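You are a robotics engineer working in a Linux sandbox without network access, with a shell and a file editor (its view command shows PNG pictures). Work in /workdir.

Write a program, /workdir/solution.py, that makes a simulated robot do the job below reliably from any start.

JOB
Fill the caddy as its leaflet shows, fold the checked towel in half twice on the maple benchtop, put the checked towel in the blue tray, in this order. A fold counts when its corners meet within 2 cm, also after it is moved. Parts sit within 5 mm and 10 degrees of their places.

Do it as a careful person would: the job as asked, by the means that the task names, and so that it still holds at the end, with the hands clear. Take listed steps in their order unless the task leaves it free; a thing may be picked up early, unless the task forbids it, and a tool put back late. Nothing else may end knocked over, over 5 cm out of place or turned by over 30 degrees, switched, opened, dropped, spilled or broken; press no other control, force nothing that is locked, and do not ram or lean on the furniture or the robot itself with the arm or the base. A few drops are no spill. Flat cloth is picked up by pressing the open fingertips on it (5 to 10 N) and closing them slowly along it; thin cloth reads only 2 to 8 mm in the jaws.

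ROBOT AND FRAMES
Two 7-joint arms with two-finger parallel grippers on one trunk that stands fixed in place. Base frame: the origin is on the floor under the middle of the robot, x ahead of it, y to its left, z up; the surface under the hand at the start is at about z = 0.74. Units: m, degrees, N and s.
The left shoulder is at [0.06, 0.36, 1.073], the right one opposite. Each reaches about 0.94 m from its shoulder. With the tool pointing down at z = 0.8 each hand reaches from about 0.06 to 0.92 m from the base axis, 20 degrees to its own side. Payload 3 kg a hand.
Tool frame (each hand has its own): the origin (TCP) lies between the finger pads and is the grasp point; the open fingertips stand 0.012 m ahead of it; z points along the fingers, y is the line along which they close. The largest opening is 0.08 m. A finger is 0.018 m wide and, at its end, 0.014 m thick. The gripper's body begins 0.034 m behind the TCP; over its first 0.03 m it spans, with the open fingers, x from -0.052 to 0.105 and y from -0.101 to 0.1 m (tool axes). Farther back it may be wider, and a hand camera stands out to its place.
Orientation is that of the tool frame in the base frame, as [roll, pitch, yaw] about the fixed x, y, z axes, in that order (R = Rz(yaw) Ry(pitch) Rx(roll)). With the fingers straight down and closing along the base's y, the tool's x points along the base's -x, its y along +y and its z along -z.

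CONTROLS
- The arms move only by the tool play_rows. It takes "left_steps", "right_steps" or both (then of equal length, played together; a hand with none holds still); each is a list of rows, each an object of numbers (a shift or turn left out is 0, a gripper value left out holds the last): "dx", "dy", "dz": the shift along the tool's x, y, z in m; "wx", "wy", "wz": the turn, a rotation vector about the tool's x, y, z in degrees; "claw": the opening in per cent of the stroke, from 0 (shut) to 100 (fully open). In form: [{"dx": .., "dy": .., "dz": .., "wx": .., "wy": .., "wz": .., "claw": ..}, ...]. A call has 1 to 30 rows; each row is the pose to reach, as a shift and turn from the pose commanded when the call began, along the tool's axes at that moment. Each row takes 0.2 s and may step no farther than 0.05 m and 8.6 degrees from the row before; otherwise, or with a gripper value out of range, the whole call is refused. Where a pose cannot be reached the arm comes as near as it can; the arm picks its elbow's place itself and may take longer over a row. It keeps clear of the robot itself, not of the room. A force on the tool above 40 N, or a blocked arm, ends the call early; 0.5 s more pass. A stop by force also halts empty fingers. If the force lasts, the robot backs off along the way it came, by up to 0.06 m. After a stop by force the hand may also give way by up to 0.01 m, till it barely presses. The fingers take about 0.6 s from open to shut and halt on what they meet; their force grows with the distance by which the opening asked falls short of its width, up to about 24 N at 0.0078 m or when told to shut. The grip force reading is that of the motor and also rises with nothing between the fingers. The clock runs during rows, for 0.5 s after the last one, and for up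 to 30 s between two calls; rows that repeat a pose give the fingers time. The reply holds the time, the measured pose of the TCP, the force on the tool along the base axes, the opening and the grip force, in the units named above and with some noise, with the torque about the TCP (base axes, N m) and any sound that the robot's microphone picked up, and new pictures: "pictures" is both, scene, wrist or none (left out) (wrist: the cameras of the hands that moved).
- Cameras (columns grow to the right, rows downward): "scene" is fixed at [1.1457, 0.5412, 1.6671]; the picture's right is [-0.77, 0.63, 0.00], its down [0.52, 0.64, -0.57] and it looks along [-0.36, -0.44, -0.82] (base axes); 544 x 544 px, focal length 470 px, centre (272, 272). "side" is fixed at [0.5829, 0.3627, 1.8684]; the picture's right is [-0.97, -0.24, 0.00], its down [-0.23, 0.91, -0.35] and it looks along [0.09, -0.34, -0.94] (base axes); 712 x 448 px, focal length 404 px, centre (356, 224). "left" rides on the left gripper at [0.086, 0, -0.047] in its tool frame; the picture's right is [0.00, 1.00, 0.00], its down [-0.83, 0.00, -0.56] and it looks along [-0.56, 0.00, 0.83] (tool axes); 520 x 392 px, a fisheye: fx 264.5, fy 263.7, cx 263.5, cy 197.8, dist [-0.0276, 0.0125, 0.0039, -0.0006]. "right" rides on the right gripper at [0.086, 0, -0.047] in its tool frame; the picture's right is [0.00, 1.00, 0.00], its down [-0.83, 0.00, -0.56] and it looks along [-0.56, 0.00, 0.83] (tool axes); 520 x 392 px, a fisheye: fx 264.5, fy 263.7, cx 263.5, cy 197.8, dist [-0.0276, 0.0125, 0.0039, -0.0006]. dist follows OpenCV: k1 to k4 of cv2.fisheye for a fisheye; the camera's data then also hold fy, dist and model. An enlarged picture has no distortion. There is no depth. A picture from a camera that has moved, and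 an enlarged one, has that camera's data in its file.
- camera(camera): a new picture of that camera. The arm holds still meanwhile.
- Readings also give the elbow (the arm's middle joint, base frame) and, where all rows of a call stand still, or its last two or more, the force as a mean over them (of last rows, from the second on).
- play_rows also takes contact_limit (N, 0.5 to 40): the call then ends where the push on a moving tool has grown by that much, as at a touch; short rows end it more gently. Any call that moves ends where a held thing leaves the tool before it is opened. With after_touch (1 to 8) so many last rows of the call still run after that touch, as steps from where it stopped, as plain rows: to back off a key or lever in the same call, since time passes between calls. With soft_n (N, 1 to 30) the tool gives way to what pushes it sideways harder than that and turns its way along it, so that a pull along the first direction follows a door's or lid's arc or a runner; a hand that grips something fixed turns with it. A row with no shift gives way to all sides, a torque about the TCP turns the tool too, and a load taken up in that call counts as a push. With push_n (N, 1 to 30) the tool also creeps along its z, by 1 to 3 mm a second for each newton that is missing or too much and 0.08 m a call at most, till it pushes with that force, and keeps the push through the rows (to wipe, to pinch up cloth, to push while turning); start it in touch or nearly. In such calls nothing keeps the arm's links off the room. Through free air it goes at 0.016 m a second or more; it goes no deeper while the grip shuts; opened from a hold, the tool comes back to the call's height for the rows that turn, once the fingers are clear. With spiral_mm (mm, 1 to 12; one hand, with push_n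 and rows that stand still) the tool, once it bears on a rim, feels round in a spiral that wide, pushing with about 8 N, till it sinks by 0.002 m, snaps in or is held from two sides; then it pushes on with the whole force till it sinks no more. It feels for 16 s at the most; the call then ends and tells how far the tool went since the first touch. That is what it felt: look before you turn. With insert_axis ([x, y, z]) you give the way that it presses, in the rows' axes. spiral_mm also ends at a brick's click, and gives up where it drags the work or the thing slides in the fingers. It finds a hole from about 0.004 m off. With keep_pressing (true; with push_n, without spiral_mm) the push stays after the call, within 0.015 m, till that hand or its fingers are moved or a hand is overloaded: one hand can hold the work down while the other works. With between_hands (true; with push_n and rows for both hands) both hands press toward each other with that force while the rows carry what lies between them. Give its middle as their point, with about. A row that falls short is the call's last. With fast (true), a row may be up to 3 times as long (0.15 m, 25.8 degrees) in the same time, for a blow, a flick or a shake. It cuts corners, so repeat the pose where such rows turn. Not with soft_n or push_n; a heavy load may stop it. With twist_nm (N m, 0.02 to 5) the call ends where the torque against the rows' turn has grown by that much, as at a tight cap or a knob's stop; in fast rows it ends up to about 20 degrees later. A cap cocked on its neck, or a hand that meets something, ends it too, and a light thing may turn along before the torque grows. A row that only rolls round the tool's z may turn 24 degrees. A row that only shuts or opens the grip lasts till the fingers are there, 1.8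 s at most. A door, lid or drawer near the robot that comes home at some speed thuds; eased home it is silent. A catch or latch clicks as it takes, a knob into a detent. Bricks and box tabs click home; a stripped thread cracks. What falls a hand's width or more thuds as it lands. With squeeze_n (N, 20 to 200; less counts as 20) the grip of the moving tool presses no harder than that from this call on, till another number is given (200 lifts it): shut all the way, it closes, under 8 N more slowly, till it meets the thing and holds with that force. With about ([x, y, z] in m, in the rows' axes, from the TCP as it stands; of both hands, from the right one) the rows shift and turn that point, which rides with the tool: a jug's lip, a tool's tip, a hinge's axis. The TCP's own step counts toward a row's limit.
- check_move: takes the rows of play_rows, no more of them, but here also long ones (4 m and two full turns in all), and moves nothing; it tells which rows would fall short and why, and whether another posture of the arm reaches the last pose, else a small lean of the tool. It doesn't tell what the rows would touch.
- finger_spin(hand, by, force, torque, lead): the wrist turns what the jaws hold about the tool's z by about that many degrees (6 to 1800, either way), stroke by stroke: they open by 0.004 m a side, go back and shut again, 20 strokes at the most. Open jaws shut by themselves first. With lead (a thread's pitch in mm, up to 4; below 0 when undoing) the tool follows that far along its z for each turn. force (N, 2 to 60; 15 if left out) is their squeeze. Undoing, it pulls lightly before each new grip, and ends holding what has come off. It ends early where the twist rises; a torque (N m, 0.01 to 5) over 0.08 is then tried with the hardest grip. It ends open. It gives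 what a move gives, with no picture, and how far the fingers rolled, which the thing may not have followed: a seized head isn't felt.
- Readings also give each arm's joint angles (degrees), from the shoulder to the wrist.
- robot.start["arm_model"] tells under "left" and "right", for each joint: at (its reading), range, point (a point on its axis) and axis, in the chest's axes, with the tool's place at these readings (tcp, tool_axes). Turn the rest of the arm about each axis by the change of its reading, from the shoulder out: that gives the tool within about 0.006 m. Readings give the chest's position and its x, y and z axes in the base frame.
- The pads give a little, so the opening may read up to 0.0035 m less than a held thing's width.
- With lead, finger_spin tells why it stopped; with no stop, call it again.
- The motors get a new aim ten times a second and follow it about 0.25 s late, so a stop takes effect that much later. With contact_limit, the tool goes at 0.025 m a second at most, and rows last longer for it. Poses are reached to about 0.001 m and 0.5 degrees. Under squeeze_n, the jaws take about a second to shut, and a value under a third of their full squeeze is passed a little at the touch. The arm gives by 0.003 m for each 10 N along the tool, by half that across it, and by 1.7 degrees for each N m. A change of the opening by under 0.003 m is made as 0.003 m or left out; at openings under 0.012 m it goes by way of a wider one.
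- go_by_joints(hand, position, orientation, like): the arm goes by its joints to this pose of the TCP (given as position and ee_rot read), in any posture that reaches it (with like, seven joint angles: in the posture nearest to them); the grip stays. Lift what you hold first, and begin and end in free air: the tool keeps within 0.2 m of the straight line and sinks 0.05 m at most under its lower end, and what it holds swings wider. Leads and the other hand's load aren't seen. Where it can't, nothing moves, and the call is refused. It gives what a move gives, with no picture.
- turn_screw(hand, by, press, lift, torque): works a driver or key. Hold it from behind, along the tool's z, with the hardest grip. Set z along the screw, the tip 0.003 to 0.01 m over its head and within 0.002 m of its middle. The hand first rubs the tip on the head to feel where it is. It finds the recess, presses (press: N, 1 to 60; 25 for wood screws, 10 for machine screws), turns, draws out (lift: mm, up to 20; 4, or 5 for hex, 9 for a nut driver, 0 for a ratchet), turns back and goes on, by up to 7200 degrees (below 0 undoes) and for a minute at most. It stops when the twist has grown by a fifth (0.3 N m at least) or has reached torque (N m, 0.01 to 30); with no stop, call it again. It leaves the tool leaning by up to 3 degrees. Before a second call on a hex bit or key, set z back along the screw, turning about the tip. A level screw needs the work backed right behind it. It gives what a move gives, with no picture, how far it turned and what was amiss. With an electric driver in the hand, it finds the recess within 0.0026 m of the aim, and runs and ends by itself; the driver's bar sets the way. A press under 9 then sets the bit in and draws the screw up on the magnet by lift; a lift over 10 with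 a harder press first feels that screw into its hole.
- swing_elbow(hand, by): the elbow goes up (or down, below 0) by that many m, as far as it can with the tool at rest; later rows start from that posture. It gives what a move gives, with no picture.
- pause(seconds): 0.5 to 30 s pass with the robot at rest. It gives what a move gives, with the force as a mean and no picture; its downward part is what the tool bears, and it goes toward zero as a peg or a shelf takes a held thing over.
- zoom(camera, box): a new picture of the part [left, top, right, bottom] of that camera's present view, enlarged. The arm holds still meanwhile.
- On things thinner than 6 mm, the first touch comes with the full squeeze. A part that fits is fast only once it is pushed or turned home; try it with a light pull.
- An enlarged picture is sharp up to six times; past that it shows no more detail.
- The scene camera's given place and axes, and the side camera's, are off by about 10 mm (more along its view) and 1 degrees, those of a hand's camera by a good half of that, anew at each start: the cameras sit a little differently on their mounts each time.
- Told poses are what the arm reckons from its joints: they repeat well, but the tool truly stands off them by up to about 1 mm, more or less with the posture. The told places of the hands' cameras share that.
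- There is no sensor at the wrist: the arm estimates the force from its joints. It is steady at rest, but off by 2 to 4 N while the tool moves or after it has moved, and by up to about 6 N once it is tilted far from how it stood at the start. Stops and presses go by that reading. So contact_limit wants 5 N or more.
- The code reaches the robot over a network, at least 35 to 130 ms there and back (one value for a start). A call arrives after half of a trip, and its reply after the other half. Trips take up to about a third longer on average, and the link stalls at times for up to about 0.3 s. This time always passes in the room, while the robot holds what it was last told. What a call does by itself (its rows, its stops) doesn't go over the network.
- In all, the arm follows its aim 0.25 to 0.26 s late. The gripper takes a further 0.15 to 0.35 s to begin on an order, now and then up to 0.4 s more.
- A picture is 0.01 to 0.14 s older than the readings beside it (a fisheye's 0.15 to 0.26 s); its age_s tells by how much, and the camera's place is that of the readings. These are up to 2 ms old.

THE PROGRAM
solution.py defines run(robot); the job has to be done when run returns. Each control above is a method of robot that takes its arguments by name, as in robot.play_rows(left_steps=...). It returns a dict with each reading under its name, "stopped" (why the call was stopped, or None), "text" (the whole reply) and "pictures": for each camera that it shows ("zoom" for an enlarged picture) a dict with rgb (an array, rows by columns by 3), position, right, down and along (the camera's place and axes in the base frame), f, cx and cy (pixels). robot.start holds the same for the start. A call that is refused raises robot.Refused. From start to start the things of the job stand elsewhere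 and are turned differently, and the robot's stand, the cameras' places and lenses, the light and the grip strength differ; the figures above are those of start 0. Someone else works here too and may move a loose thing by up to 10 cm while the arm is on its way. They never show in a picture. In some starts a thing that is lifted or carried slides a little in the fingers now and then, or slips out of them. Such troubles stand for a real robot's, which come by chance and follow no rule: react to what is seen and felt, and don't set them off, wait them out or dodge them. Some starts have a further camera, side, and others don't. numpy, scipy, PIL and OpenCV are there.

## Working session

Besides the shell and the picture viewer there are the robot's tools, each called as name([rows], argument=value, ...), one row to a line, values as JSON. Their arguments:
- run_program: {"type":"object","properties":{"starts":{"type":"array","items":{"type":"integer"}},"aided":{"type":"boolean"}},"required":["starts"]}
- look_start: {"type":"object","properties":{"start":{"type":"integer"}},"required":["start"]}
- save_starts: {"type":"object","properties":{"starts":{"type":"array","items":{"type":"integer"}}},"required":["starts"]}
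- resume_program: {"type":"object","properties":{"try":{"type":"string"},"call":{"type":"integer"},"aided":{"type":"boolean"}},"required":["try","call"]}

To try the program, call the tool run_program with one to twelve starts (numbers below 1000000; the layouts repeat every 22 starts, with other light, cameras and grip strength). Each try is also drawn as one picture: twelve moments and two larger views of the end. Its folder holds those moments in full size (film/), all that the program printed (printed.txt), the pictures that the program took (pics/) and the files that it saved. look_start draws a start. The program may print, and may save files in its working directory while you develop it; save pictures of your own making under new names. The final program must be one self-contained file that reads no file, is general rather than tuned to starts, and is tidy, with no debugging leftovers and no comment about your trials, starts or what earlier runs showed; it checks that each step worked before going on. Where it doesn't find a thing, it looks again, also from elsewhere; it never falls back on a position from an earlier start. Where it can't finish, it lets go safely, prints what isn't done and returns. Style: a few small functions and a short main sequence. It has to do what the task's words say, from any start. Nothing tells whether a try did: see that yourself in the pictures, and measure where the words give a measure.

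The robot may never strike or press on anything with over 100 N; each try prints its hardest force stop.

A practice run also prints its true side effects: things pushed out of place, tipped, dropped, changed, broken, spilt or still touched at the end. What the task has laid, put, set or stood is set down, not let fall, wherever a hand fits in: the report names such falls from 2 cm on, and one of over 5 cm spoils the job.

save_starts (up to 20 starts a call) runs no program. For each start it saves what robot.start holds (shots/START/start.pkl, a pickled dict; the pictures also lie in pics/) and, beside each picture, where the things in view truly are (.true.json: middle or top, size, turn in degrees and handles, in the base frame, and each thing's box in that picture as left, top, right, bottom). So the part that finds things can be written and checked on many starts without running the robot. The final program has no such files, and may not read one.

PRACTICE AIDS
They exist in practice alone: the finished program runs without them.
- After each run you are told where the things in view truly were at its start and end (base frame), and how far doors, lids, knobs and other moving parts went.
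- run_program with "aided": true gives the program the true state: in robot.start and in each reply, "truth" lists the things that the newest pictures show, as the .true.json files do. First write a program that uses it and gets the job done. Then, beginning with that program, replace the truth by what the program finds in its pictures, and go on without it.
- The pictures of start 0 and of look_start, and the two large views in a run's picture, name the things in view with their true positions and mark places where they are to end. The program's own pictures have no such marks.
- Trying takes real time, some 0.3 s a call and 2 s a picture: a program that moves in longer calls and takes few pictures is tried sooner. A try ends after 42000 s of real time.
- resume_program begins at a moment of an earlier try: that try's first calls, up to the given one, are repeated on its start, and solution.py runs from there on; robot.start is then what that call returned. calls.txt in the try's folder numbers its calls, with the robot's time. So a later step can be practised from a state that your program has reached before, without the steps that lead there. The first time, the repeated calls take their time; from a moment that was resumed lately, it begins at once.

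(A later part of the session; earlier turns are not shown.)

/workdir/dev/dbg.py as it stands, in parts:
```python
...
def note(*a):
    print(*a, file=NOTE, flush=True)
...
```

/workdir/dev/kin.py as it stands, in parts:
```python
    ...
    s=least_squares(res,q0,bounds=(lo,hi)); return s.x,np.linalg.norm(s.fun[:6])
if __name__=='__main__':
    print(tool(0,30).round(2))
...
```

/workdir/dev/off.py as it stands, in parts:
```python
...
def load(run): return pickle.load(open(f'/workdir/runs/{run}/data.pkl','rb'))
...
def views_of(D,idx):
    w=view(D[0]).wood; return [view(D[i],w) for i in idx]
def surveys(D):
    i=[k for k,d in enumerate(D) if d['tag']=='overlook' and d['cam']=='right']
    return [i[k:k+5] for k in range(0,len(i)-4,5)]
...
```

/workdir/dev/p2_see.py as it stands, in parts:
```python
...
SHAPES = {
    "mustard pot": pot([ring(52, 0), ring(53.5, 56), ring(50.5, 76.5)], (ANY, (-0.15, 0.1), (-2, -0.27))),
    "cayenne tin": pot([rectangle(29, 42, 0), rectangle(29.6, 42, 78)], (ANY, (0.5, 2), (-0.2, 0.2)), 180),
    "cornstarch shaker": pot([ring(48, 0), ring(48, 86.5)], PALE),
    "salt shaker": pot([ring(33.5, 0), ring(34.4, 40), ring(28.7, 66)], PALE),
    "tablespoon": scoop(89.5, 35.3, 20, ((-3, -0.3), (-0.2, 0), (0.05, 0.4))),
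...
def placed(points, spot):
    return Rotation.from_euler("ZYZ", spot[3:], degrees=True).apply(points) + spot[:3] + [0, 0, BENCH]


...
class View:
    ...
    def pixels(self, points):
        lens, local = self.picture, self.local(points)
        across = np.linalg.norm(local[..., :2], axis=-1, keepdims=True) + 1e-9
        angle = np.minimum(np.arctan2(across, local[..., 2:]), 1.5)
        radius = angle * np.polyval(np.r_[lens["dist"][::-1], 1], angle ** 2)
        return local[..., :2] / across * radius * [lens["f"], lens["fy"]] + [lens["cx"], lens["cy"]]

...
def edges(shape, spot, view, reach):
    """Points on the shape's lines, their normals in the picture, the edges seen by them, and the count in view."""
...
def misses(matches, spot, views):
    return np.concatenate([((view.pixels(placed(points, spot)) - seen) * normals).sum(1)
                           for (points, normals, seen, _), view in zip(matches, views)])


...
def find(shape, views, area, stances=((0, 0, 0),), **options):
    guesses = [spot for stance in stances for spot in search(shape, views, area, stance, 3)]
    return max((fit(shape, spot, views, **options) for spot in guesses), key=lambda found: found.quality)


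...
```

```bash
cd /workdir; cat > dev/st.sh <<'E'
#!/bin/bash
cd /workdir; for d in runs/$1_*; do echo "== $d"; grep -E 'STATE (t|.*9[0-9]\.)|STATE t|DROP|!! |^   lower|left the|^   confirm t' $d/note.txt | awk '/STATE/{if(l!=p)print l; p=l; gsub(/ +/," "); l=$0; next} /lower/{l=l" L"$2; next} /DROP/{l=l" DROP "$3; next} /!!/{l=l" !!"$2; next} /confirm/{l=l" q"$3; next} /left the/{l=l" SLIP"} END{print l}' | sed 's/STATE //; s/tablespoon/T/; s/teaspoon/t/' | awk '{k=$0; sub(/^[^(]*\(/,"",k); sub(/\).*/,"",k); c[k]++; if(c[k]<=2) print}' | cut -c1-170; done
E
chmod +x dev/st.sh; dev/st.sh 087
```

```text
== runs/087_start1
 L-0.3 L4.7 L0.3 L5.2 L-0.1 L5.3 L0.2 L4.9
 T [ 0.625 -0.341 0. 284.608 0. 0. ] ([0.626, -0.34, 0.75], -76.0, 0) q0.95 q0.86 L-0.3 DROP late
 T [ 0.747 -0.232 0. 266.596 0. 0. ] ([0.751, -0.231, 0.755], -90.0, 29) q0.57 !!confirm
 T [ 0.748 -0.232 0. 266.996 0. 0. ] ([0.751, -0.231, 0.755], -90.0, 29) q0.54 !!confirm
 T [ 0.747 -0.232 0. 267.011 0. 0. ] ([0.751, -0.231, 0.755], -90.0, 28) q0.57 !!confirm
 T [ 0.747 -0.232 0. 266.743 0. 0. ] ([0.751, -0.231, 0.755], -90.0, 28) q0.6 !!confirm
== runs/087_start10
 L0.3 L20.0 L5.2 L-0.2 L4.5 L-0.4 L5.1 L-0.4 L4.9
 T [ 0.61 -0.281 0. 281.036 0. 0. ] ([0.61, -0.28, 0.75], -79.0, 0) q0.93 !!confirm
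 T [ 0.584 -0.363 0. 288.009 0. 0. ] ([0.584, -0.362, 0.75], -72.0, 0) q0.93 q0.86 L-0.2 DROP late
 T [ 0.774 -0.31 0. 263.575 0. 0. ] ([0.777, -0.308, 0.755], -95.0, 27) q0.57 !!confirm
 T [ 0.787 -0.309 0.013 176.524 90. 80.763] ([0.777, -0.308, 0.755], -95.0, 27) q0.49 q0.71 L14.4
 T [ 0.774 -0.309 0. 264.454 0. 0. ] ([0.777, -0.308, 0.754], -95.0, 26) q0.61 !!confirm
 T [ 0.774 -0.308 0. 263.985 0. 0. ] ([0.777, -0.308, 0.754], -95.0, 26) q0.57 !!confirm
 T [ 0.773 -0.309 0. 266.351 0. 0. ] ([0.776, -0.308, 0.754], -92.0, 23) q0.61 !!confirm
 T [ 0.773 -0.309 0. 266.365 0. 0. ] ([0.776, -0.308, 0.754], -92.0, 23) q0.57 !!confirm
 T [ 0.637 -0.253 0.02 1.474 180. 90. ] ([0.637, -0.253, 0.75], 91.0, 180) q0.87 q0.85 L-0.8 L11.5
 T [ 0.709 -0.261 0.013 91.287 90. -80.763] ([0.709, -0.251, 0.754], 2.0, 90) q0.83 q0.82 L-0.3 L8.2
 T [ 0.651 -0.263 0. 192.595 0. 0. ] ([0.652, -0.262, 0.75], -168.0, 0) q0.88 q0.87 L0.8 DROP late
 T [ 0.748 -0.273 0. 230.431 0. 0. ] ([0.748, -0.272, 0.75], -130.0, 0) q0.93 q0.91 L0.7 L5.7 q0.7
 t [ 0.629 -0.081 0. 302.958 0. 0. ] ([0.629, -0.079, 0.748], -57.0, 0) q0.84 q0.76 L-0.3 DROP late
 t [ 0.791 -0.392 0.012 246.906 0. 0. ] ([0.792, -0.392, 0.76], -112.0, 0) q0.73 q0.77 L0.1 DROP high
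 t [ 0.752 -0.31 0.01 175.282 90. -84.547] ([0.745, -0.31, 0.75], 85.0, 90) q0.82 q0.84 L-0.2 L5.0
 t [ 0.652 -0.33 0. 184.882 0. 0. ] ([0.652, -0.329, 0.748], -175.0, 0) q0.89 q0.8 L0.4 DROP high
 t [ 0.6 -0.388 0. 335.892 0. 0. ] ([0.6, -0.388, 0.748], -24.0, 0) q0.85 q0.83 L-0.2 DROP late
 t [ 0.74 -0.408 0.01 157.4 90. 84.547] ([0.733, -0.405, 0.75], -112.0, 90) q0.83 q0.84 L0.4 L5.1
 t [ 0.707 -0.418 0. 355.871 0. 0. ] ([0.707, -0.418, 0.748], -4.0, 0) q0.88 q0.75 L0.0 L6.3 q0.71 !!fill_caddy
== runs/087_start2
 L0.5 L5.1 L-0.1 L5.4 L-0.2 L4.7
 salt shaker [ 0.7 -0.209 0. 0. 0. 0. ] ([0.7, -0.209, 0.774], -97.0, 0) L0.8 L5.1
 T [ 0.637 -0.378 0. 259.789 0. 0. ] ([0.637, -0.378, 0.75], -100.0, 0) q0.92 q0.86 L0.3 DROP late
 T [ 0.755 -0.288 0.013 170.666 90. 80.763] ([0.745, -0.287, 0.754], -99.0, 90) q0.78 q0.75 L-0.1 L7.1
 T [ 0.703 -0.312 0. 330.087 0. 0. ] ([0.704, -0.312, 0.75], -31.0, 0) q0.93 q0.86 L-0.4 DROP high
 T [ 0.698 -0.298 0. 54.36 0. 0. ] ([0.699, -0.298, 0.75], 55.0, 0) q0.93 q0.91 L-0.4 SLIP
 T [ 0.71 -0.321 0. 42.807 0. 0. ] ([0.711, -0.322, 0.75], 43.0, 0) q0.91 q0.93 L-0.1 L4.8 q0.66
 t [ 0.607 -0.05 0.015 173.775 180. 90. ] ([0.608, -0.05, 0.748], -96.0, 0) q0.62 q0.64 L10.0
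 t [ 0.607 -0.05 0.015 173.673 180. 90. ] ([0.608, -0.05, 0.748], -97.0, 0) q0.6 q0.7 L10.0
 t [ 0.608 -0.051 0. 263.697 0. 0. ] ([0.609, -0.05, 0.748], -97.0, 0) q0.9 q0.81 L0.3 DROP late
 t [ 0.797 -0.37 0.011 257.755 0. 0. ] ([0.798, -0.371, 0.76], -102.0, 0) q0.78 q0.91 L-0.0 DROP high
 t [ 0.763 -0.316 0.015 -3.245 180. 90. ] ([0.763, -0.317, 0.748], 87.0, 180) q0.79 q0.88 L0.0 L8.2
 t [ 0.654 -0.323 0.01 269.433 90. -84.547] ([0.654, -0.331, 0.75], 180.0, 90) q0.86 q0.89 L0.3 L4.6
 t [ 0.653 -0.328 0. 188.558 0. 0. ] ([0.653, -0.328, 0.748], -171.0, 0) q0.87 q0.79 L0.7 SLIP
 t [ 0.629 -0.317 0.01 93.611 90. 84.547] ([0.63, -0.31, 0.75], -177.0, 90) q0.82 q0.9 L-0.2 L4.5
 t [ 0.708 -0.328 0. 352.403 0. 0. ] ([0.709, -0.329, 0.748], -8.0, 0) q0.86 q0.95 L0.4 DROP late
 t [ 0.788 -0.385 0.01 284.562 0. 0. ] ([0.788, -0.384, 0.76], -74.0, 0) q0.79 q0.91 L12.0
 t [ 0.788 -0.385 0.01 284.524 0. 0. ] ([0.788, -0.384, 0.76], -74.0, 0) q0.77 q0.9 L12.5
 t [ 0.788 -0.385 0.01 284.861 0. 0. ] ([0.789, -0.384, 0.76], -74.0, 0) q0.83 q0.91 L12.0
 t [ 0.787 -0.385 0.012 284.893 0. 0. ] ([0.789, -0.384, 0.76], -74.0, 0) q0.84 q0.91 L10.8 !!fill_caddy
== runs/087_start4
 L-0.5 L4.4 L-0.1 L4.7 L0.1 L5.5 L0.0 SLIP L-0.2 L4.8
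 T [ 0.604 -0.325 0. 266.846 0. 0. ] ([0.604, -0.325, 0.75], -93.0, 0) q0.92 q0.89 L0.4 DROP late
 T [ 0.78 -0.219 0.011 272.599 0. 0. ] ([0.78, -0.219, 0.762], -87.0, 0) q0.88 q0.82 L-0.1 DROP high
 T [ 0.68 -0.327 0.02 249.859 180. 90. ] ([0.68, -0.327, 0.75], -20.0, 180) q0.81 q0.92 L0.2 L12.8
 T [ 0.679 -0.32 0.013 266.223 90. 80.763] ([0.679, -0.33, 0.754], -4.0, 90) q0.81 q0.84 L0.0 L10.6
 T [ 0.678 -0.332 0. 343.9 0. 0. ] ([0.678, -0.332, 0.75], -16.0, 0) q0.91 q0.89 L0.1 DROP late
 T [ 0.786 -0.228 0.01 258.664 0. 0. ] ([0.787, -0.228, 0.762], -101.0, 0) q0.88 q0.85 L0.8 L5.4 q0.75
 t [ 0.629 -0.172 0. 264.897 0. 0. ] ([0.629, -0.172, 0.748], -95.0, 0) q0.88 q0.81 L0.4 DROP late
 t [ 0.719 -0.288 0.015 107.665 180. 90. ] ([0.719, -0.289, 0.748], -162.0, 180) q0.81 q0.86 L3.3 L15.3
 t [ 0.675 -0.31 0.015 268.733 180. 90. ] ([0.675, -0.311, 0.748], -2.0, 180) q0.87 q0.88 L-0.1 L7.7
 t [ 0.677 -0.314 0.01 91.887 90. -84.547] ([0.677, -0.307, 0.75], 2.0, 90) q0.79 q0.86 L-0.1 L4.6
 t [ 0.622 -0.331 0. 186.017 0. 0. ] ([0.622, -0.332, 0.748], -174.0, 0) q0.81 q0.76 L0.0 SLIP
 t [ 0.624 -0.322 0. 133.923 0. 0. ] ([0.625, -0.323, 0.748], 134.0, 0) q0.89 q0.79 L0.3 DROP high
 t [ 0.634 -0.37 0.015 193.637 180. 90. ] ([0.634, -0.37, 0.748], -76.0, 180) q0.91 q0.86 L0.5 L7.1
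 t [ 0.677 -0.374 0.01 94.043 90. -84.547] ([0.676, -0.368, 0.75], 3.0, 90) q0.85 q0.88 L-0.3 SLIP
 t [ 0.632 -0.367 0. 184.41 0. 0. ] ([0.633, -0.367, 0.748], -176.0, 0) q0.79 q0.78 L0.2 DROP late
 t [ 0.744 -0.345 0.01 152.464 90. 84.547] ([0.738, -0.342, 0.75], -117.0, 90) q0.85 q0.85 L5.6
 t [ 0.744 -0.345 0.01 152.251 90. 84.547] ([0.738, -0.342, 0.75], -117.0, 90) q0.81 q0.81 L5.7
== runs/087_start5
 !!confirm L-0.3 L5.0 L-0.1 L4.5 L-0.2 L5.1 L-0.1 L5.3
 T [ 0.582 -0.285 0. 256.069 0. 0. ] ([0.582, -0.285, 0.75], -104.0, 0) q0.94 q0.93 L-0.2 DROP late
 T [ 0.732 -0.236 0.013 169.164 90. 80.763] ([0.722, -0.235, 0.754], -101.0, 90) q0.91 q0.84 L0.0 L6.2
 T [ 0.705 -0.34 0. 334.618 0. 0. ] ([0.705, -0.341, 0.75], -25.0, 0) q0.93 q0.93 L-0.5 DROP high
 T [ 0.708 -0.212 0.013 123.667 90. -80.763] ([0.703, -0.205, 0.754], 34.0, 90) q0.91 q0.84 L0.6 L5.8
 T [ 0.655 -0.341 0. 206.166 0. 0. ] ([0.655, -0.341, 0.75], -154.0, 0) q0.9 q0.91 L1.0 DROP late
 T [ 0.771 -0.248 0. 262.79 0. 0. ] ([0.771, -0.249, 0.762], -97.0, 0) q0.69 !!confirm
 T [ 0.77 -0.248 0. 262.715 0. 0. ] ([0.771, -0.249, 0.762], -97.0, 0) q0.74 !!confirm
== runs/087_start7
 mustard pot [ 0.716 -0.293 0. 0. 0. 0. ] ([0.716, -0.293, 0.778], -95.0, 0) L0.1 L5.3 L-0.1 L5.1 !!confirm L-0.3 L4.7 L0.7 L5.3
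 T [ 0.609 -0.322 0. 260.997 0. 0. ] ([0.609, -0.322, 0.75], -99.0, 0) q0.92 q0.93 L-0.3 DROP late
 T [ 0.778 -0.273 0.01 273.092 0. 0. ] ([0.777, -0.272, 0.762], -86.0, 0) q0.86 q0.92 L-0.1 DROP high
 T [ 0.679 -0.306 0. 40.905 0. 0. ] ([0.679, -0.306, 0.75], 41.0, 0) q0.9 q0.88 L-0.8 DROP late
 T [ 0.777 -0.29 0.01 284.106 0. 0. ] ([0.777, -0.289, 0.762], -75.0, 0) q0.79 q0.88 L0.4 L6.4 q0.69
 t [ 0.662 -0.044 0. 253.801 0. 0. ] ([0.662, -0.043, 0.748], -107.0, 0) q0.89 q0.81 L0.0 DROP late
 t [ 0.786 -0.38 0.009 279.495 0. 0. ] ([0.785, -0.379, 0.76], -80.0, 0) !!plan_move
 t [ 0.785 -0.381 0.009 278.886 0. 0. ] ([0.785, -0.379, 0.76], -80.0, 0) !!plan_move
 t [ 0.787 -0.384 0.009 278.75 0. 0. ] ([0.786, -0.382, 0.76], -80.0, 0) !!plan_move
 t [ 0.786 -0.384 0.01 278.675 0. 0. ] ([0.786, -0.382, 0.76], -80.0, 0) q0.84 q0.93 L14.8
 t [ 0.786 -0.384 0.011 278.862 0. 0. ] ([0.787, -0.383, 0.76], -80.0, 0) q0.82 q0.94 L15.3
 t [ 0.787 -0.384 0.009 278.181 0. 0. ] ([0.787, -0.383, 0.76], -80.0, 0) !!plan_move
== runs/087_start8
 mustard pot [ 0.784 -0.16 0. 0. 0. 0. ] ([0.785, -0.16, 0.778], -90.0, 0) !!confirm
 mustard pot [ 0.812 -0.172 0. 0. 0. 0. ] ([0.813, -0.172, 0.778], -91.0, 0) L-0.7 L4.8 L0.1 L4.8 L-0.3 L4.6
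 salt shaker [ 0.699 -0.263 0. 0. 0. 0. ] ([0.698, -0.263, 0.774], -95.0, 0) L0.1 L4.9
 T [ 0.581 -0.304 0. 269.687 0. 0. ] ([0.581, -0.304, 0.75], -91.0, 0) q0.94 q0.89 L0.1 SLIP
 T [ 0.57 -0.3 0. 240.313 0. 0. ] ([0.569, -0.3, 0.75], -120.0, 0) q0.94 q0.89 L0.3 DROP high
 T [ 0.667 -0.315 0.02 332.26 180. 90. ] ([0.666, -0.316, 0.75], 62.0, 180) q0.84 q0.88 L0.1 L12.9
 T [ 0.68 -0.321 0.013 93.328 90. -80.763] ([0.679, -0.311, 0.754], 3.0, 90) q0.89 q0.8 L1.0 SLIP
 T [ 0.709 -0.344 0.013 117.976 90. -80.763] ([0.704, -0.335, 0.754], 28.0, 90) q0.88 q0.87 L0.2 L6.6
 T [ 0.627 -0.372 0. 210.619 0. 0. ] ([0.627, -0.372, 0.75], -149.0, 0) q0.91 q0.86 L0.3 DROP late
 T [ 0.732 -0.325 0. 252.381 0. 0. ] ([0.732, -0.325, 0.75], -108.0, 0) q0.88 q0.91 L0.0 L7.0 q0.85
 t [ 0.571 -0.102 0.015 185.131 180. 90. ] ([0.572, -0.102, 0.748], -85.0, 0) q0.66 q0.65 L9.9
 t [ 0.572 -0.103 0.015 184.534 180. 90. ] ([0.572, -0.102, 0.748], -85.0, 0) q0.68 q0.64 L10.0
 t [ 0.572 -0.103 0.015 184.399 180. 90. ] ([0.573, -0.102, 0.748], -85.0, 0) q0.7 q0.62 L10.1
 t [ 0.573 -0.103 0.015 184.75 180. 90. ] ([0.573, -0.102, 0.748], -85.0, 0) q0.69 q0.67 L9.9
 t [ 0.573 -0.102 0.015 184.156 180. 90. ] ([0.573, -0.102, 0.748], -86.0, 0) q0.63 q0.63 L9.9
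 t [ 0.573 -0.102 0.015 184.044 180. 90. ] ([0.573, -0.102, 0.748], -86.0, 0) q0.57 q0.64 L10.3
 t [ 0.573 -0.102 0.015 184.045 180. 90. ] ([0.574, -0.102, 0.748], -86.0, 0) q0.71 q0.61 L10.1
 t [ 0.568 -0.103 0.01 0.825 90. -84.547] ([0.574, -0.102, 0.748], -86.0, 0) q0.69 q0.65 L9.9
 t [ 0.574 -0.102 0.015 184.027 180. 90. ] ([0.575, -0.102, 0.748], -86.0, 0) q0.63 q0.66 L9.9
 t [ 0.575 -0.103 0.015 183.792 180. 90. ] ([0.576, -0.102, 0.748], -86.0, 0) q0.7 q0.62 L9.8
 t [ 0.576 -0.103 0.015 183.667 180. 90. ] ([0.576, -0.103, 0.748], -86.0, 0) q0.66 q0.57 L10.2
 t [ 0.576 -0.103 0.015 183.674 180. 90. ] ([0.576, -0.103, 0.748], -86.0, 0) q0.7 q0.65 L9.9
 t [ 0.576 -0.103 0.015 183.194 180. 90. ] ([0.577, -0.103, 0.748], -86.0, 0) q0.67 q0.69 L10.0
 t [ 0.577 -0.104 0.015 183.509 180. 90. ] ([0.577, -0.103, 0.748], -87.0, 0) q0.69 q0.61 L10.0
 t [ 0.577 -0.104 0.015 183.805 180. 90. ] ([0.578, -0.103, 0.748], -87.0, 0) q0.7 q0.64 L10.0
 t [ 0.571 -0.105 0.01 0.162 90. -84.547] ([0.578, -0.104, 0.748], -87.0, 0) q0.66 q0.67 L10.0
 t [ 0.578 -0.104 0.015 182.824 180. 90. ] ([0.578, -0.104, 0.748], -87.0, 0) q0.67 q0.64 L10.1 !!fill_caddy
== runs/087_start9
 L0.4 L5.2 L0.0 L4.9 L0.0 L5.0
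 salt shaker [ 0.764 -0.127 0. 0. 0. 0. ] ([0.765, -0.127, 0.774], -98.0, 0) L0.5 L5.5
 T [ 0.63 -0.287 0. 275.826 0. 0. ] ([0.631, -0.287, 0.75], -84.0, 0) q0.94 q0.95 L0.4 DROP late
 T [ 0.739 -0.255 0. 249.731 0. 0. ] ([0.74, -0.255, 0.75], -110.0, 0) q0.94 q0.94 L-0.7 DROP high
 T [ 0.709 -0.307 0. 59.166 0. 0. ] ([0.709, -0.308, 0.75], 59.0, 0) q0.93 q0.95 L-0.1 DROP late
 T [ 0.791 -0.269 0.011 306.532 0. 0. ] ([0.792, -0.269, 0.762], -52.0, 0) q0.73 q0.84 L0.1 L4.8 q0.78
 t [ 0.582 -0.077 0. 281.66 0. 0. ] ([0.583, -0.082, 0.748], -78.0, 0) q0.89 q0.86 L0.4 DROP late
 t [ 0.733 -0.34 0.015 158.606 180. 90. ] ([0.734, -0.341, 0.748], -111.0, 180) q0.78 q0.94 L0.9 L6.7
 t [ 0.706 -0.355 0.01 265.537 90. 84.547] ([0.706, -0.363, 0.75], -6.0, 90) q0.81 q0.94 L0.3 L4.7
 t [ 0.707 -0.358 0. -2.276 0. 0. ] ([0.708, -0.359, 0.748], -2.0, 0) q0.93 q0.95 L0.5 SLIP
 t [ 0.719 -0.328 0. 88.931 0. 0. ] ([0.72, -0.329, 0.748], 89.0, 0) q0.86 q0.86 L0.2 DROP high
 t [ 0.667 -0.418 0.015 210.127 180. 90. ] ([0.667, -0.418, 0.748], -60.0, 180) q0.88 q0.91 L-0.2 L7.0
 t [ 0.677 -0.415 0.01 265.249 90. 84.547] ([0.677, -0.422, 0.75], -5.0, 90) q0.83 q0.94 L-0.2 L4.6
 t [ 0.677 -0.425 0.01 78.746 90. -84.547] ([0.679, -0.42, 0.748], -7.0, 0) q0.73 q0.66 L9.6
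 t [ 0.68 -0.419 0. 352.535 0. 0. ] ([0.68, -0.419, 0.748], -7.0, 0) q0.88 q0.94 L-0.3 DROP late
 t [ 0.773 -0.389 0.01 274.375 0. 0. ] ([0.774, -0.389, 0.76], -84.0, 0) q0.87 q0.88 L0.4 L6.0 q0.75
```

```bash
cd /workdir/dev
cat > t27.py <<'E'
# builds a labelled set of scoop surveys
exec(open('/workdir/dev/off.py').read())
out=[]
for run in sorted(sum((glob.glob(f'/workdir/runs/{r}_*') for r in sys.argv[2:]),[])):
    run=os.path.basename(run); D=load(run); cnt={}
    for S in surveys(D):
        T=D[S[-1]]['truth']
        for name in ('tablespoon','teaspoon'):
            t=T[name+' scoop']; key=(name,tuple(np.round(np.array(t['centre'])/0.01)),t['tilt']//10); cnt[key]=cnt.get(key,0)+1
            if cnt[key]<=(3 if name=='teaspoon' else 1): out.append(dict(run=run,idx=S,name=name,t=t,caddy=T['seasoning caddy']))
pickle.dump(out,open(sys.argv[1],'wb')); print(len(out)); 
import collections; print(collections.Counter((o['name'],o['t']['tilt']//10*10,o['t']['centre'][2]) for o in out)); print(out[0]['t'])
E
python t27.py set87.pkl 087
```

```text
118
Counter({('teaspoon', 0, 0.748): 39, ('tablespoon', 0, 0.75): 23, ('teaspoon', 0, 0.76): 12, ('teaspoon', 90, 0.75): 11, ('tablespoon', 90, 0.754): 7, ('tablespoon', 0, 0.756): 7, ('teaspoon', 180, 0.748): 6, ('tablespoon', 0, 0.762): 6, ('tablespoon', 180, 0.75): 3, ('tablespoon', 20, 0.755): 2, ('tablespoon', 20, 0.754): 1, ('teaspoon', 0, 0.754): 1})
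{'name': 'tablespoon scoop', 'centre': [0.626, -0.34, 0.75], 'size': [0.09, 0.037, 0.02], 'yaw': -76.0, 'tilt': 0, 'foot_top_z': [0.74, 0.76]}
```

```bash
cd /workdir/dev; cat > t28.py <<'E'
exec(open('/workdir/dev/off.py').read())
def stances(shape):
    middle, (radius, height) = shape.solid[:, 0].mean(), shape.solid[:, 1:].max(0)
    slope = (radius - 0.006) / (shape.handle[0].max() - middle)
    return [(radius + middle * slope, 90, side * (90 - np.degrees(slope))) for side in (1, -1)] + [(height, 180, 90)]
def sharp(sh,spot,V,reach,tol):
    m=[edges(sh,spot+[0,0,0,0,1e-6,0],v,reach) for v in V]; r=misses(m,spot,V)
    return np.exp(-(r/tol)**2).sum()/max(sum(x[3] for x in m),30)
def r2(sh,spot,V,quad):
    num=den=0
    for v in V:
        M=np.zeros(v.logs.shape[:2],np.uint8)
        for s in (sh.solid,*sh.handle): cv2.fillConvexPoly(M,cv2.convexHull((v.pixels(placed(s,spot))*8).astype(np.int32)),1,shift=3)
        W=(cv2.dilate(M,np.ones((11,11)))>0)&np.isfinite(v.logs[...,0])
        if W.sum()<200: continue
        X=v.logs[W]-v.logs[W].mean(0); y=M[W]-M[W].mean()
        if quad: X=np.c_[X,X**2,X*np.roll(X,1,1),np.ones(len(X))]
        p=X@np.linalg.lstsq(X,y,rcond=None)[0]; num+=p@p; den+=y@y
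    return num/max(den,1)
def one(run):
    D=load(run); out=[]
    for o in SET:
        if o['run']!=run: continue
        V=views_of(D,o['idx']); sh=SHAPES[o['name']]; c=np.array(o['t']['centre']); area=np.repeat(c[:2],2)+[-.07,.07,-.07,.07]
        F=[find(sh,V,area,[(0,0,0),(0.012,0,0)],free_height=True)]+[find(sh,V,area,[s]) for s in stances(sh)]+[find(sh,V,area,[np.add(s,[.012,0,0])]) for s in stances(sh)]
        out.append(dict(o,spots=np.array([f.spot for f in F]),scores=np.array([[f.quality,sharp(sh,f.spot,V,0.003,0.0008),sharp(sh,f.spot,V,0.005,0.001),r2(sh,f.spot,V,0),r2(sh,f.spot,V,1)] for f in F])))
    return out
SET=pickle.load(open('set87.pkl','rb'))
if __name__=='__main__':
    with Pool(2) as p: R=sum(p.map(one,sorted({o['run'] for o in SET}),1),[])
    pickle.dump(R,open('res87.pkl','wb'))
E
time python t28.py; cat > t29.py <<'E'
import pickle,numpy as np
np.set_printoptions(precision=2,suppress=True,linewidth=200)
R=pickle.load(open('res87.pkl','rb')); cls=np.array([0,1,1,2,1,1,2])
for n in (7,4):
  print('stances',n)
  for name in ('tablespoon','teaspoon'):
    for c in (0,1,2):
      for on in (0,1):
        M=np.array([r['scores'][:n][cls[:n]==c].max(0)-r['scores'][:n][cls[:n]!=c].max(0) for r in R if r['name']==name and round(r['t']['tilt']/90)==c and r['t']['tilt']%90==0 and (r['t']['foot_top_z'][0]>0.743)==on])
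        if len(M): print(name,c,'caddy' if on else 'bench',len(M),'min',M.min(0),'mean',M.mean(0))
E
python t29.py
```

```text
stances 7
tablespoon 0 bench 23 min [0.16 0.03 0.05 0.03 0.05] mean [0.22 0.13 0.14 0.07 0.09]
tablespoon 0 caddy 13 min [ 0.13 -0.05 -0.07 -0.16 -0.14] mean [0.17 0.04 0.05 0.11 0.11]
tablespoon 1 bench 7 min [0.38 0.24 0.28 0.22 0.18] mean [0.41 0.3  0.33 0.29 0.27]
tablespoon 2 bench 3 min [0.22 0.15 0.14 0.11 0.12] mean [0.25 0.16 0.18 0.15 0.15]
teaspoon 0 bench 39 min [-0.01 -0.09 -0.09  0.02  0.03] mean [0.16 0.05 0.05 0.07 0.07]
teaspoon 0 caddy 13 min [-0.01 -0.13 -0.1   0.01 -0.01] mean [ 0.03 -0.07 -0.06  0.08  0.07]
teaspoon 1 bench 11 min [0.08 0.07 0.1  0.19 0.17] mean [0.2  0.16 0.17 0.28 0.23]
teaspoon 2 bench 6 min [0.11 0.09 0.09 0.03 0.03] mean [0.16 0.13 0.14 0.13 0.13]
stances 4
tablespoon 0 bench 23 min [0.16 0.03 0.05 0.04 0.05] mean [0.22 0.13 0.14 0.09 0.1 ]
tablespoon 0 caddy 13 min [ 0.16 -0.   -0.01 -0.16 -0.14] mean [0.28 0.12 0.14 0.18 0.18]
tablespoon 1 bench 7 min [0.39 0.26 0.29 0.22 0.18] mean [0.42 0.31 0.34 0.29 0.27]
tablespoon 2 bench 3 min [0.22 0.15 0.14 0.11 0.12] mean [0.25 0.16 0.18 0.15 0.15]
teaspoon 0 bench 39 min [-0.01 -0.09 -0.09  0.03  0.03] mean [0.16 0.05 0.05 0.12 0.11]
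teaspoon 0 caddy 13 min [ 0.08 -0.02 -0.02  0.11  0.09] mean [0.14 0.01 0.03 0.25 0.23]
teaspoon 1 bench 11 min [0.08 0.09 0.11 0.19 0.17] mean [0.2  0.17 0.17 0.28 0.23]
teaspoon 2 bench 6 min [0.11 0.09 0.09 0.03 0.03] mean [0.16 0.13 0.14 0.13 0.13]
real	9m0.579s
user	15m58.200s
sys	0m2.084s
```

```bash
cd /workdir/dev; cat >> t29.py <<'E'
for r in R:
    c=round(r['t']['tilt']/90); m=r['scores'][cls==c].max(0)-r['scores'][cls!=c].max(0)
    if (m[0]<0.09 and r['t']['foot_top_z'][0]<0.743) or m[3]<0 or r['t']['tilt']%90: print(r['run'],r['idx'][0],r['name'],r['t']['centre'],r['t']['yaw'],r['t']['tilt'],'err',(r['spots'][0,:3]-[*r['t']['centre'][:2],r['t']['foot_top_z'][0]-.74])*1000,r['spots'][0,3].round(),'q',r['scores'][:,0],'r2',r['scores'][:4,3])
E
python t29.py | tail -n +19; grep -h 'locate teaspoon' ../runs/087_start8/note.txt | sed -n '1,12p' | cut -c1-150;  grep -h 'locate teaspoon' ../runs/087_start9/note.txt | sed -n '4,14p' | cut -c1-150
```

```text
087_start1 23 tablespoon [0.751, -0.231, 0.755] -90.0 29 err [-3.6  -1.08  9.89] 266.0 q [0.51 0.42 0.4  0.51 0.37 0.41 0.42] r2 [0.72 0.45 0.1  0.57]
087_start10 30 tablespoon [0.777, -0.308, 0.755] -95.0 27 err [-2.97 -1.68  5.58] 264.0 q [0.51 0.45 0.48 0.41 0.4  0.35 0.4 ] r2 [0.6  0.39 0.43 0.57]
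087_start10 44 tablespoon [0.777, -0.308, 0.754] -95.0 26 err [-3.1  -0.44  9.51] 264.0 q [0.47 0.42 0.37 0.42 0.4  0.34 0.39] r2 [0.71 0.42 0.09 0.57]
087_start4 118 teaspoon [0.633, -0.367, 0.748] -176.0 0 err [-0.61  0.56 -0.37] 184.0 q [0.67 0.59 0.47 0.46 0.36 0.41 0.4 ] r2 [0.75 0.56 0.56 0.63]
087_start7 0 teaspoon [0.662, -0.043, 0.748] -107.0 0 err [ 0.49 -0.74 -1.06] 253.0 q [0.5  0.41 0.5  0.5  0.42 0.42 0.44] r2 [0.74 0.19 0.37 0.71]
087_start7 15 teaspoon [0.662, -0.043, 0.748] -107.0 0 err [ 0.22 -0.61 -0.8 ] 254.0 q [0.56 0.46 0.48 0.54 0.43 0.46 0.47] r2 [0.76 0.25 0.39 0.69]
087_start7 55 tablespoon [0.794, -0.267, 0.756] -88.0 0 err [24.66 37.08 -0.3 ] 22.0 q [0.58 0.24 0.33 0.35 0.38 0.32 0.42] r2 [0.45 0.26 0.51 0.48]
087_start7 89 tablespoon [0.795, -0.267, 0.756] -88.0 0 err [25.18 20.35 -1.57] 345.0 q [0.56 0.38 0.33 0.32 0.41 0.36 0.44] r2 [0.41 0.44 0.51 0.57]
087_start8 0 teaspoon [0.572, -0.102, 0.748] -85.0 0 err [-0.5  -0.69 -0.38] 275.0 q [0.7  0.48 0.57 0.62 0.33 0.32 0.43] r2 [0.79 0.53 0.53 0.7 ]
087_start9 62 teaspoon [0.708, -0.359, 0.748] -2.0 0 err [-0.7   1.14  0.84] -2.0 q [0.72 0.49 0.65 0.48 0.41 0.48 0.45] r2 [0.75 0.5  0.59 0.67]
087_start9 83 teaspoon [0.677, -0.422, 0.75] -5.0 90 err [ 0.27  2.69 11.41] 1.0 q [0.57 0.65 0.47 0.53 0.5  0.41 0.53] r2 [0.56 0.84 0.41 0.5 ]
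087_start9 90 teaspoon [0.679, -0.42, 0.748] -7.0 0 err [-0.11  1.09 -0.56] 354.0 q [0.66 0.47 0.65 0.55 0.36 0.45 0.42] r2 [0.72 0.54 0.64 0.65]
   locate teaspoon True [  0.572  -0.103   0.    274.937   0.      0.   ] 0.69 err [-0.3, -0.5, 0.0] -0.1 0
   locate teaspoon True [  0.572  -0.103   0.    275.169   0.      0.   ] 0.76 err [-0.3, -1.2, 0.0] 0.2 0
   locate teaspoon True [  0.572  -0.103   0.    275.12    0.      0.   ] 0.75 err [0.2, -1.3, 0.0] 0.1 0
   locate teaspoon True [  0.572  -0.102   0.015 184.667 180.     90.   ] 0.62 err [-0.5, -0.4, -1.0] -90.3 0
   locate teaspoon True [  0.571  -0.102   0.015 184.924 180.     90.   ] 0.62 err [-0.7, -0.5, -1.0] -90.1 0
   locate teaspoon True [  0.571  -0.103   0.015 184.961 180.     90.   ] 0.58 err [-0.8, -0.7, -1.0] -90.0 0
   locate teaspoon True [  0.572  -0.103   0.015 184.598 180.     90.   ] 0.65 err [-0.3, -1.1, -1.0] -90.4 0
   locate teaspoon True [  0.571  -0.102   0.015 185.131 180.     90.   ] 0.57 err [-0.8, -0.4, -1.0] -89.9 0
   locate teaspoon True [  0.572  -0.103   0.015 184.534 180.     90.   ] 0.62 err [-0.1, -0.7, -1.0] -90.5 0
   locate teaspoon True [  0.572  -0.103   0.015 184.399 180.     90.   ] 0.61 err [-0.8, -0.6, -1.0] -90.6 0
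   locate teaspoon True [  0.573  -0.103   0.015 184.75  180.     90.   ] 0.62 err [0.3, -1.3, -1.0] -90.2 0
   locate teaspoon True [  0.573  -0.102   0.015 184.156 180.     90.   ] 0.57 err [0.1, -0.3, -1.0] -89.8 0
   locate teaspoon True [  0.582  -0.077   0.    281.66    0.      0.   ] 0.56 err [-1.1, 4.6, 0.0] -0.3 0
   locate teaspoon True [  0.733  -0.34    0.015 158.606 180.     90.   ] 0.81 err [-0.8, 0.5, -1.0] -90.4 180
   locate teaspoon True [  0.706  -0.355   0.01  265.537  90.     84.547] 0.68 err [-0.2, 0.1, -0.3] -88.5 90
   locate teaspoon True [ 0.707 -0.358  0.    -2.276  0.     0.   ] 0.69 err [-0.7, 1.1, 0.0] -0.3 0
   locate teaspoon True [ 0.719 -0.328  0.    88.931  0.     0.   ] 0.79 err [-1.0, 0.7, 0.0] -0.1 0
   locate teaspoon True [  0.667  -0.418   0.015 210.127 180.     90.   ] 0.71 err [0.3, -0.1, -1.0] -89.9 180
   locate teaspoon True [  0.677  -0.415   0.01  265.249  90.     84.547] 0.66 err [-0.6, -1.2, -0.3] -89.8 90
   locate teaspoon True [  0.677  -0.425   0.01   78.746  90.    -84.547] 0.67 err [-0.3, 2.9, 1.7] 85.7 0
   locate teaspoon True [  0.68   -0.419   0.    352.535   0.      0.   ] 0.83 err [0.0, 0.4, 0.0] -0.5 0
   locate teaspoon True [  0.773  -0.389   0.01  274.375   0.      0.   ] 0.65 err [-1.2, 0.2, -1.6] -1.6 0
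   locate teaspoon True [  0.796  -0.372   0.006 266.167   0.      0.   ] 0.57 err [-1.6, 0.6, 0.0] -1.8 0
```

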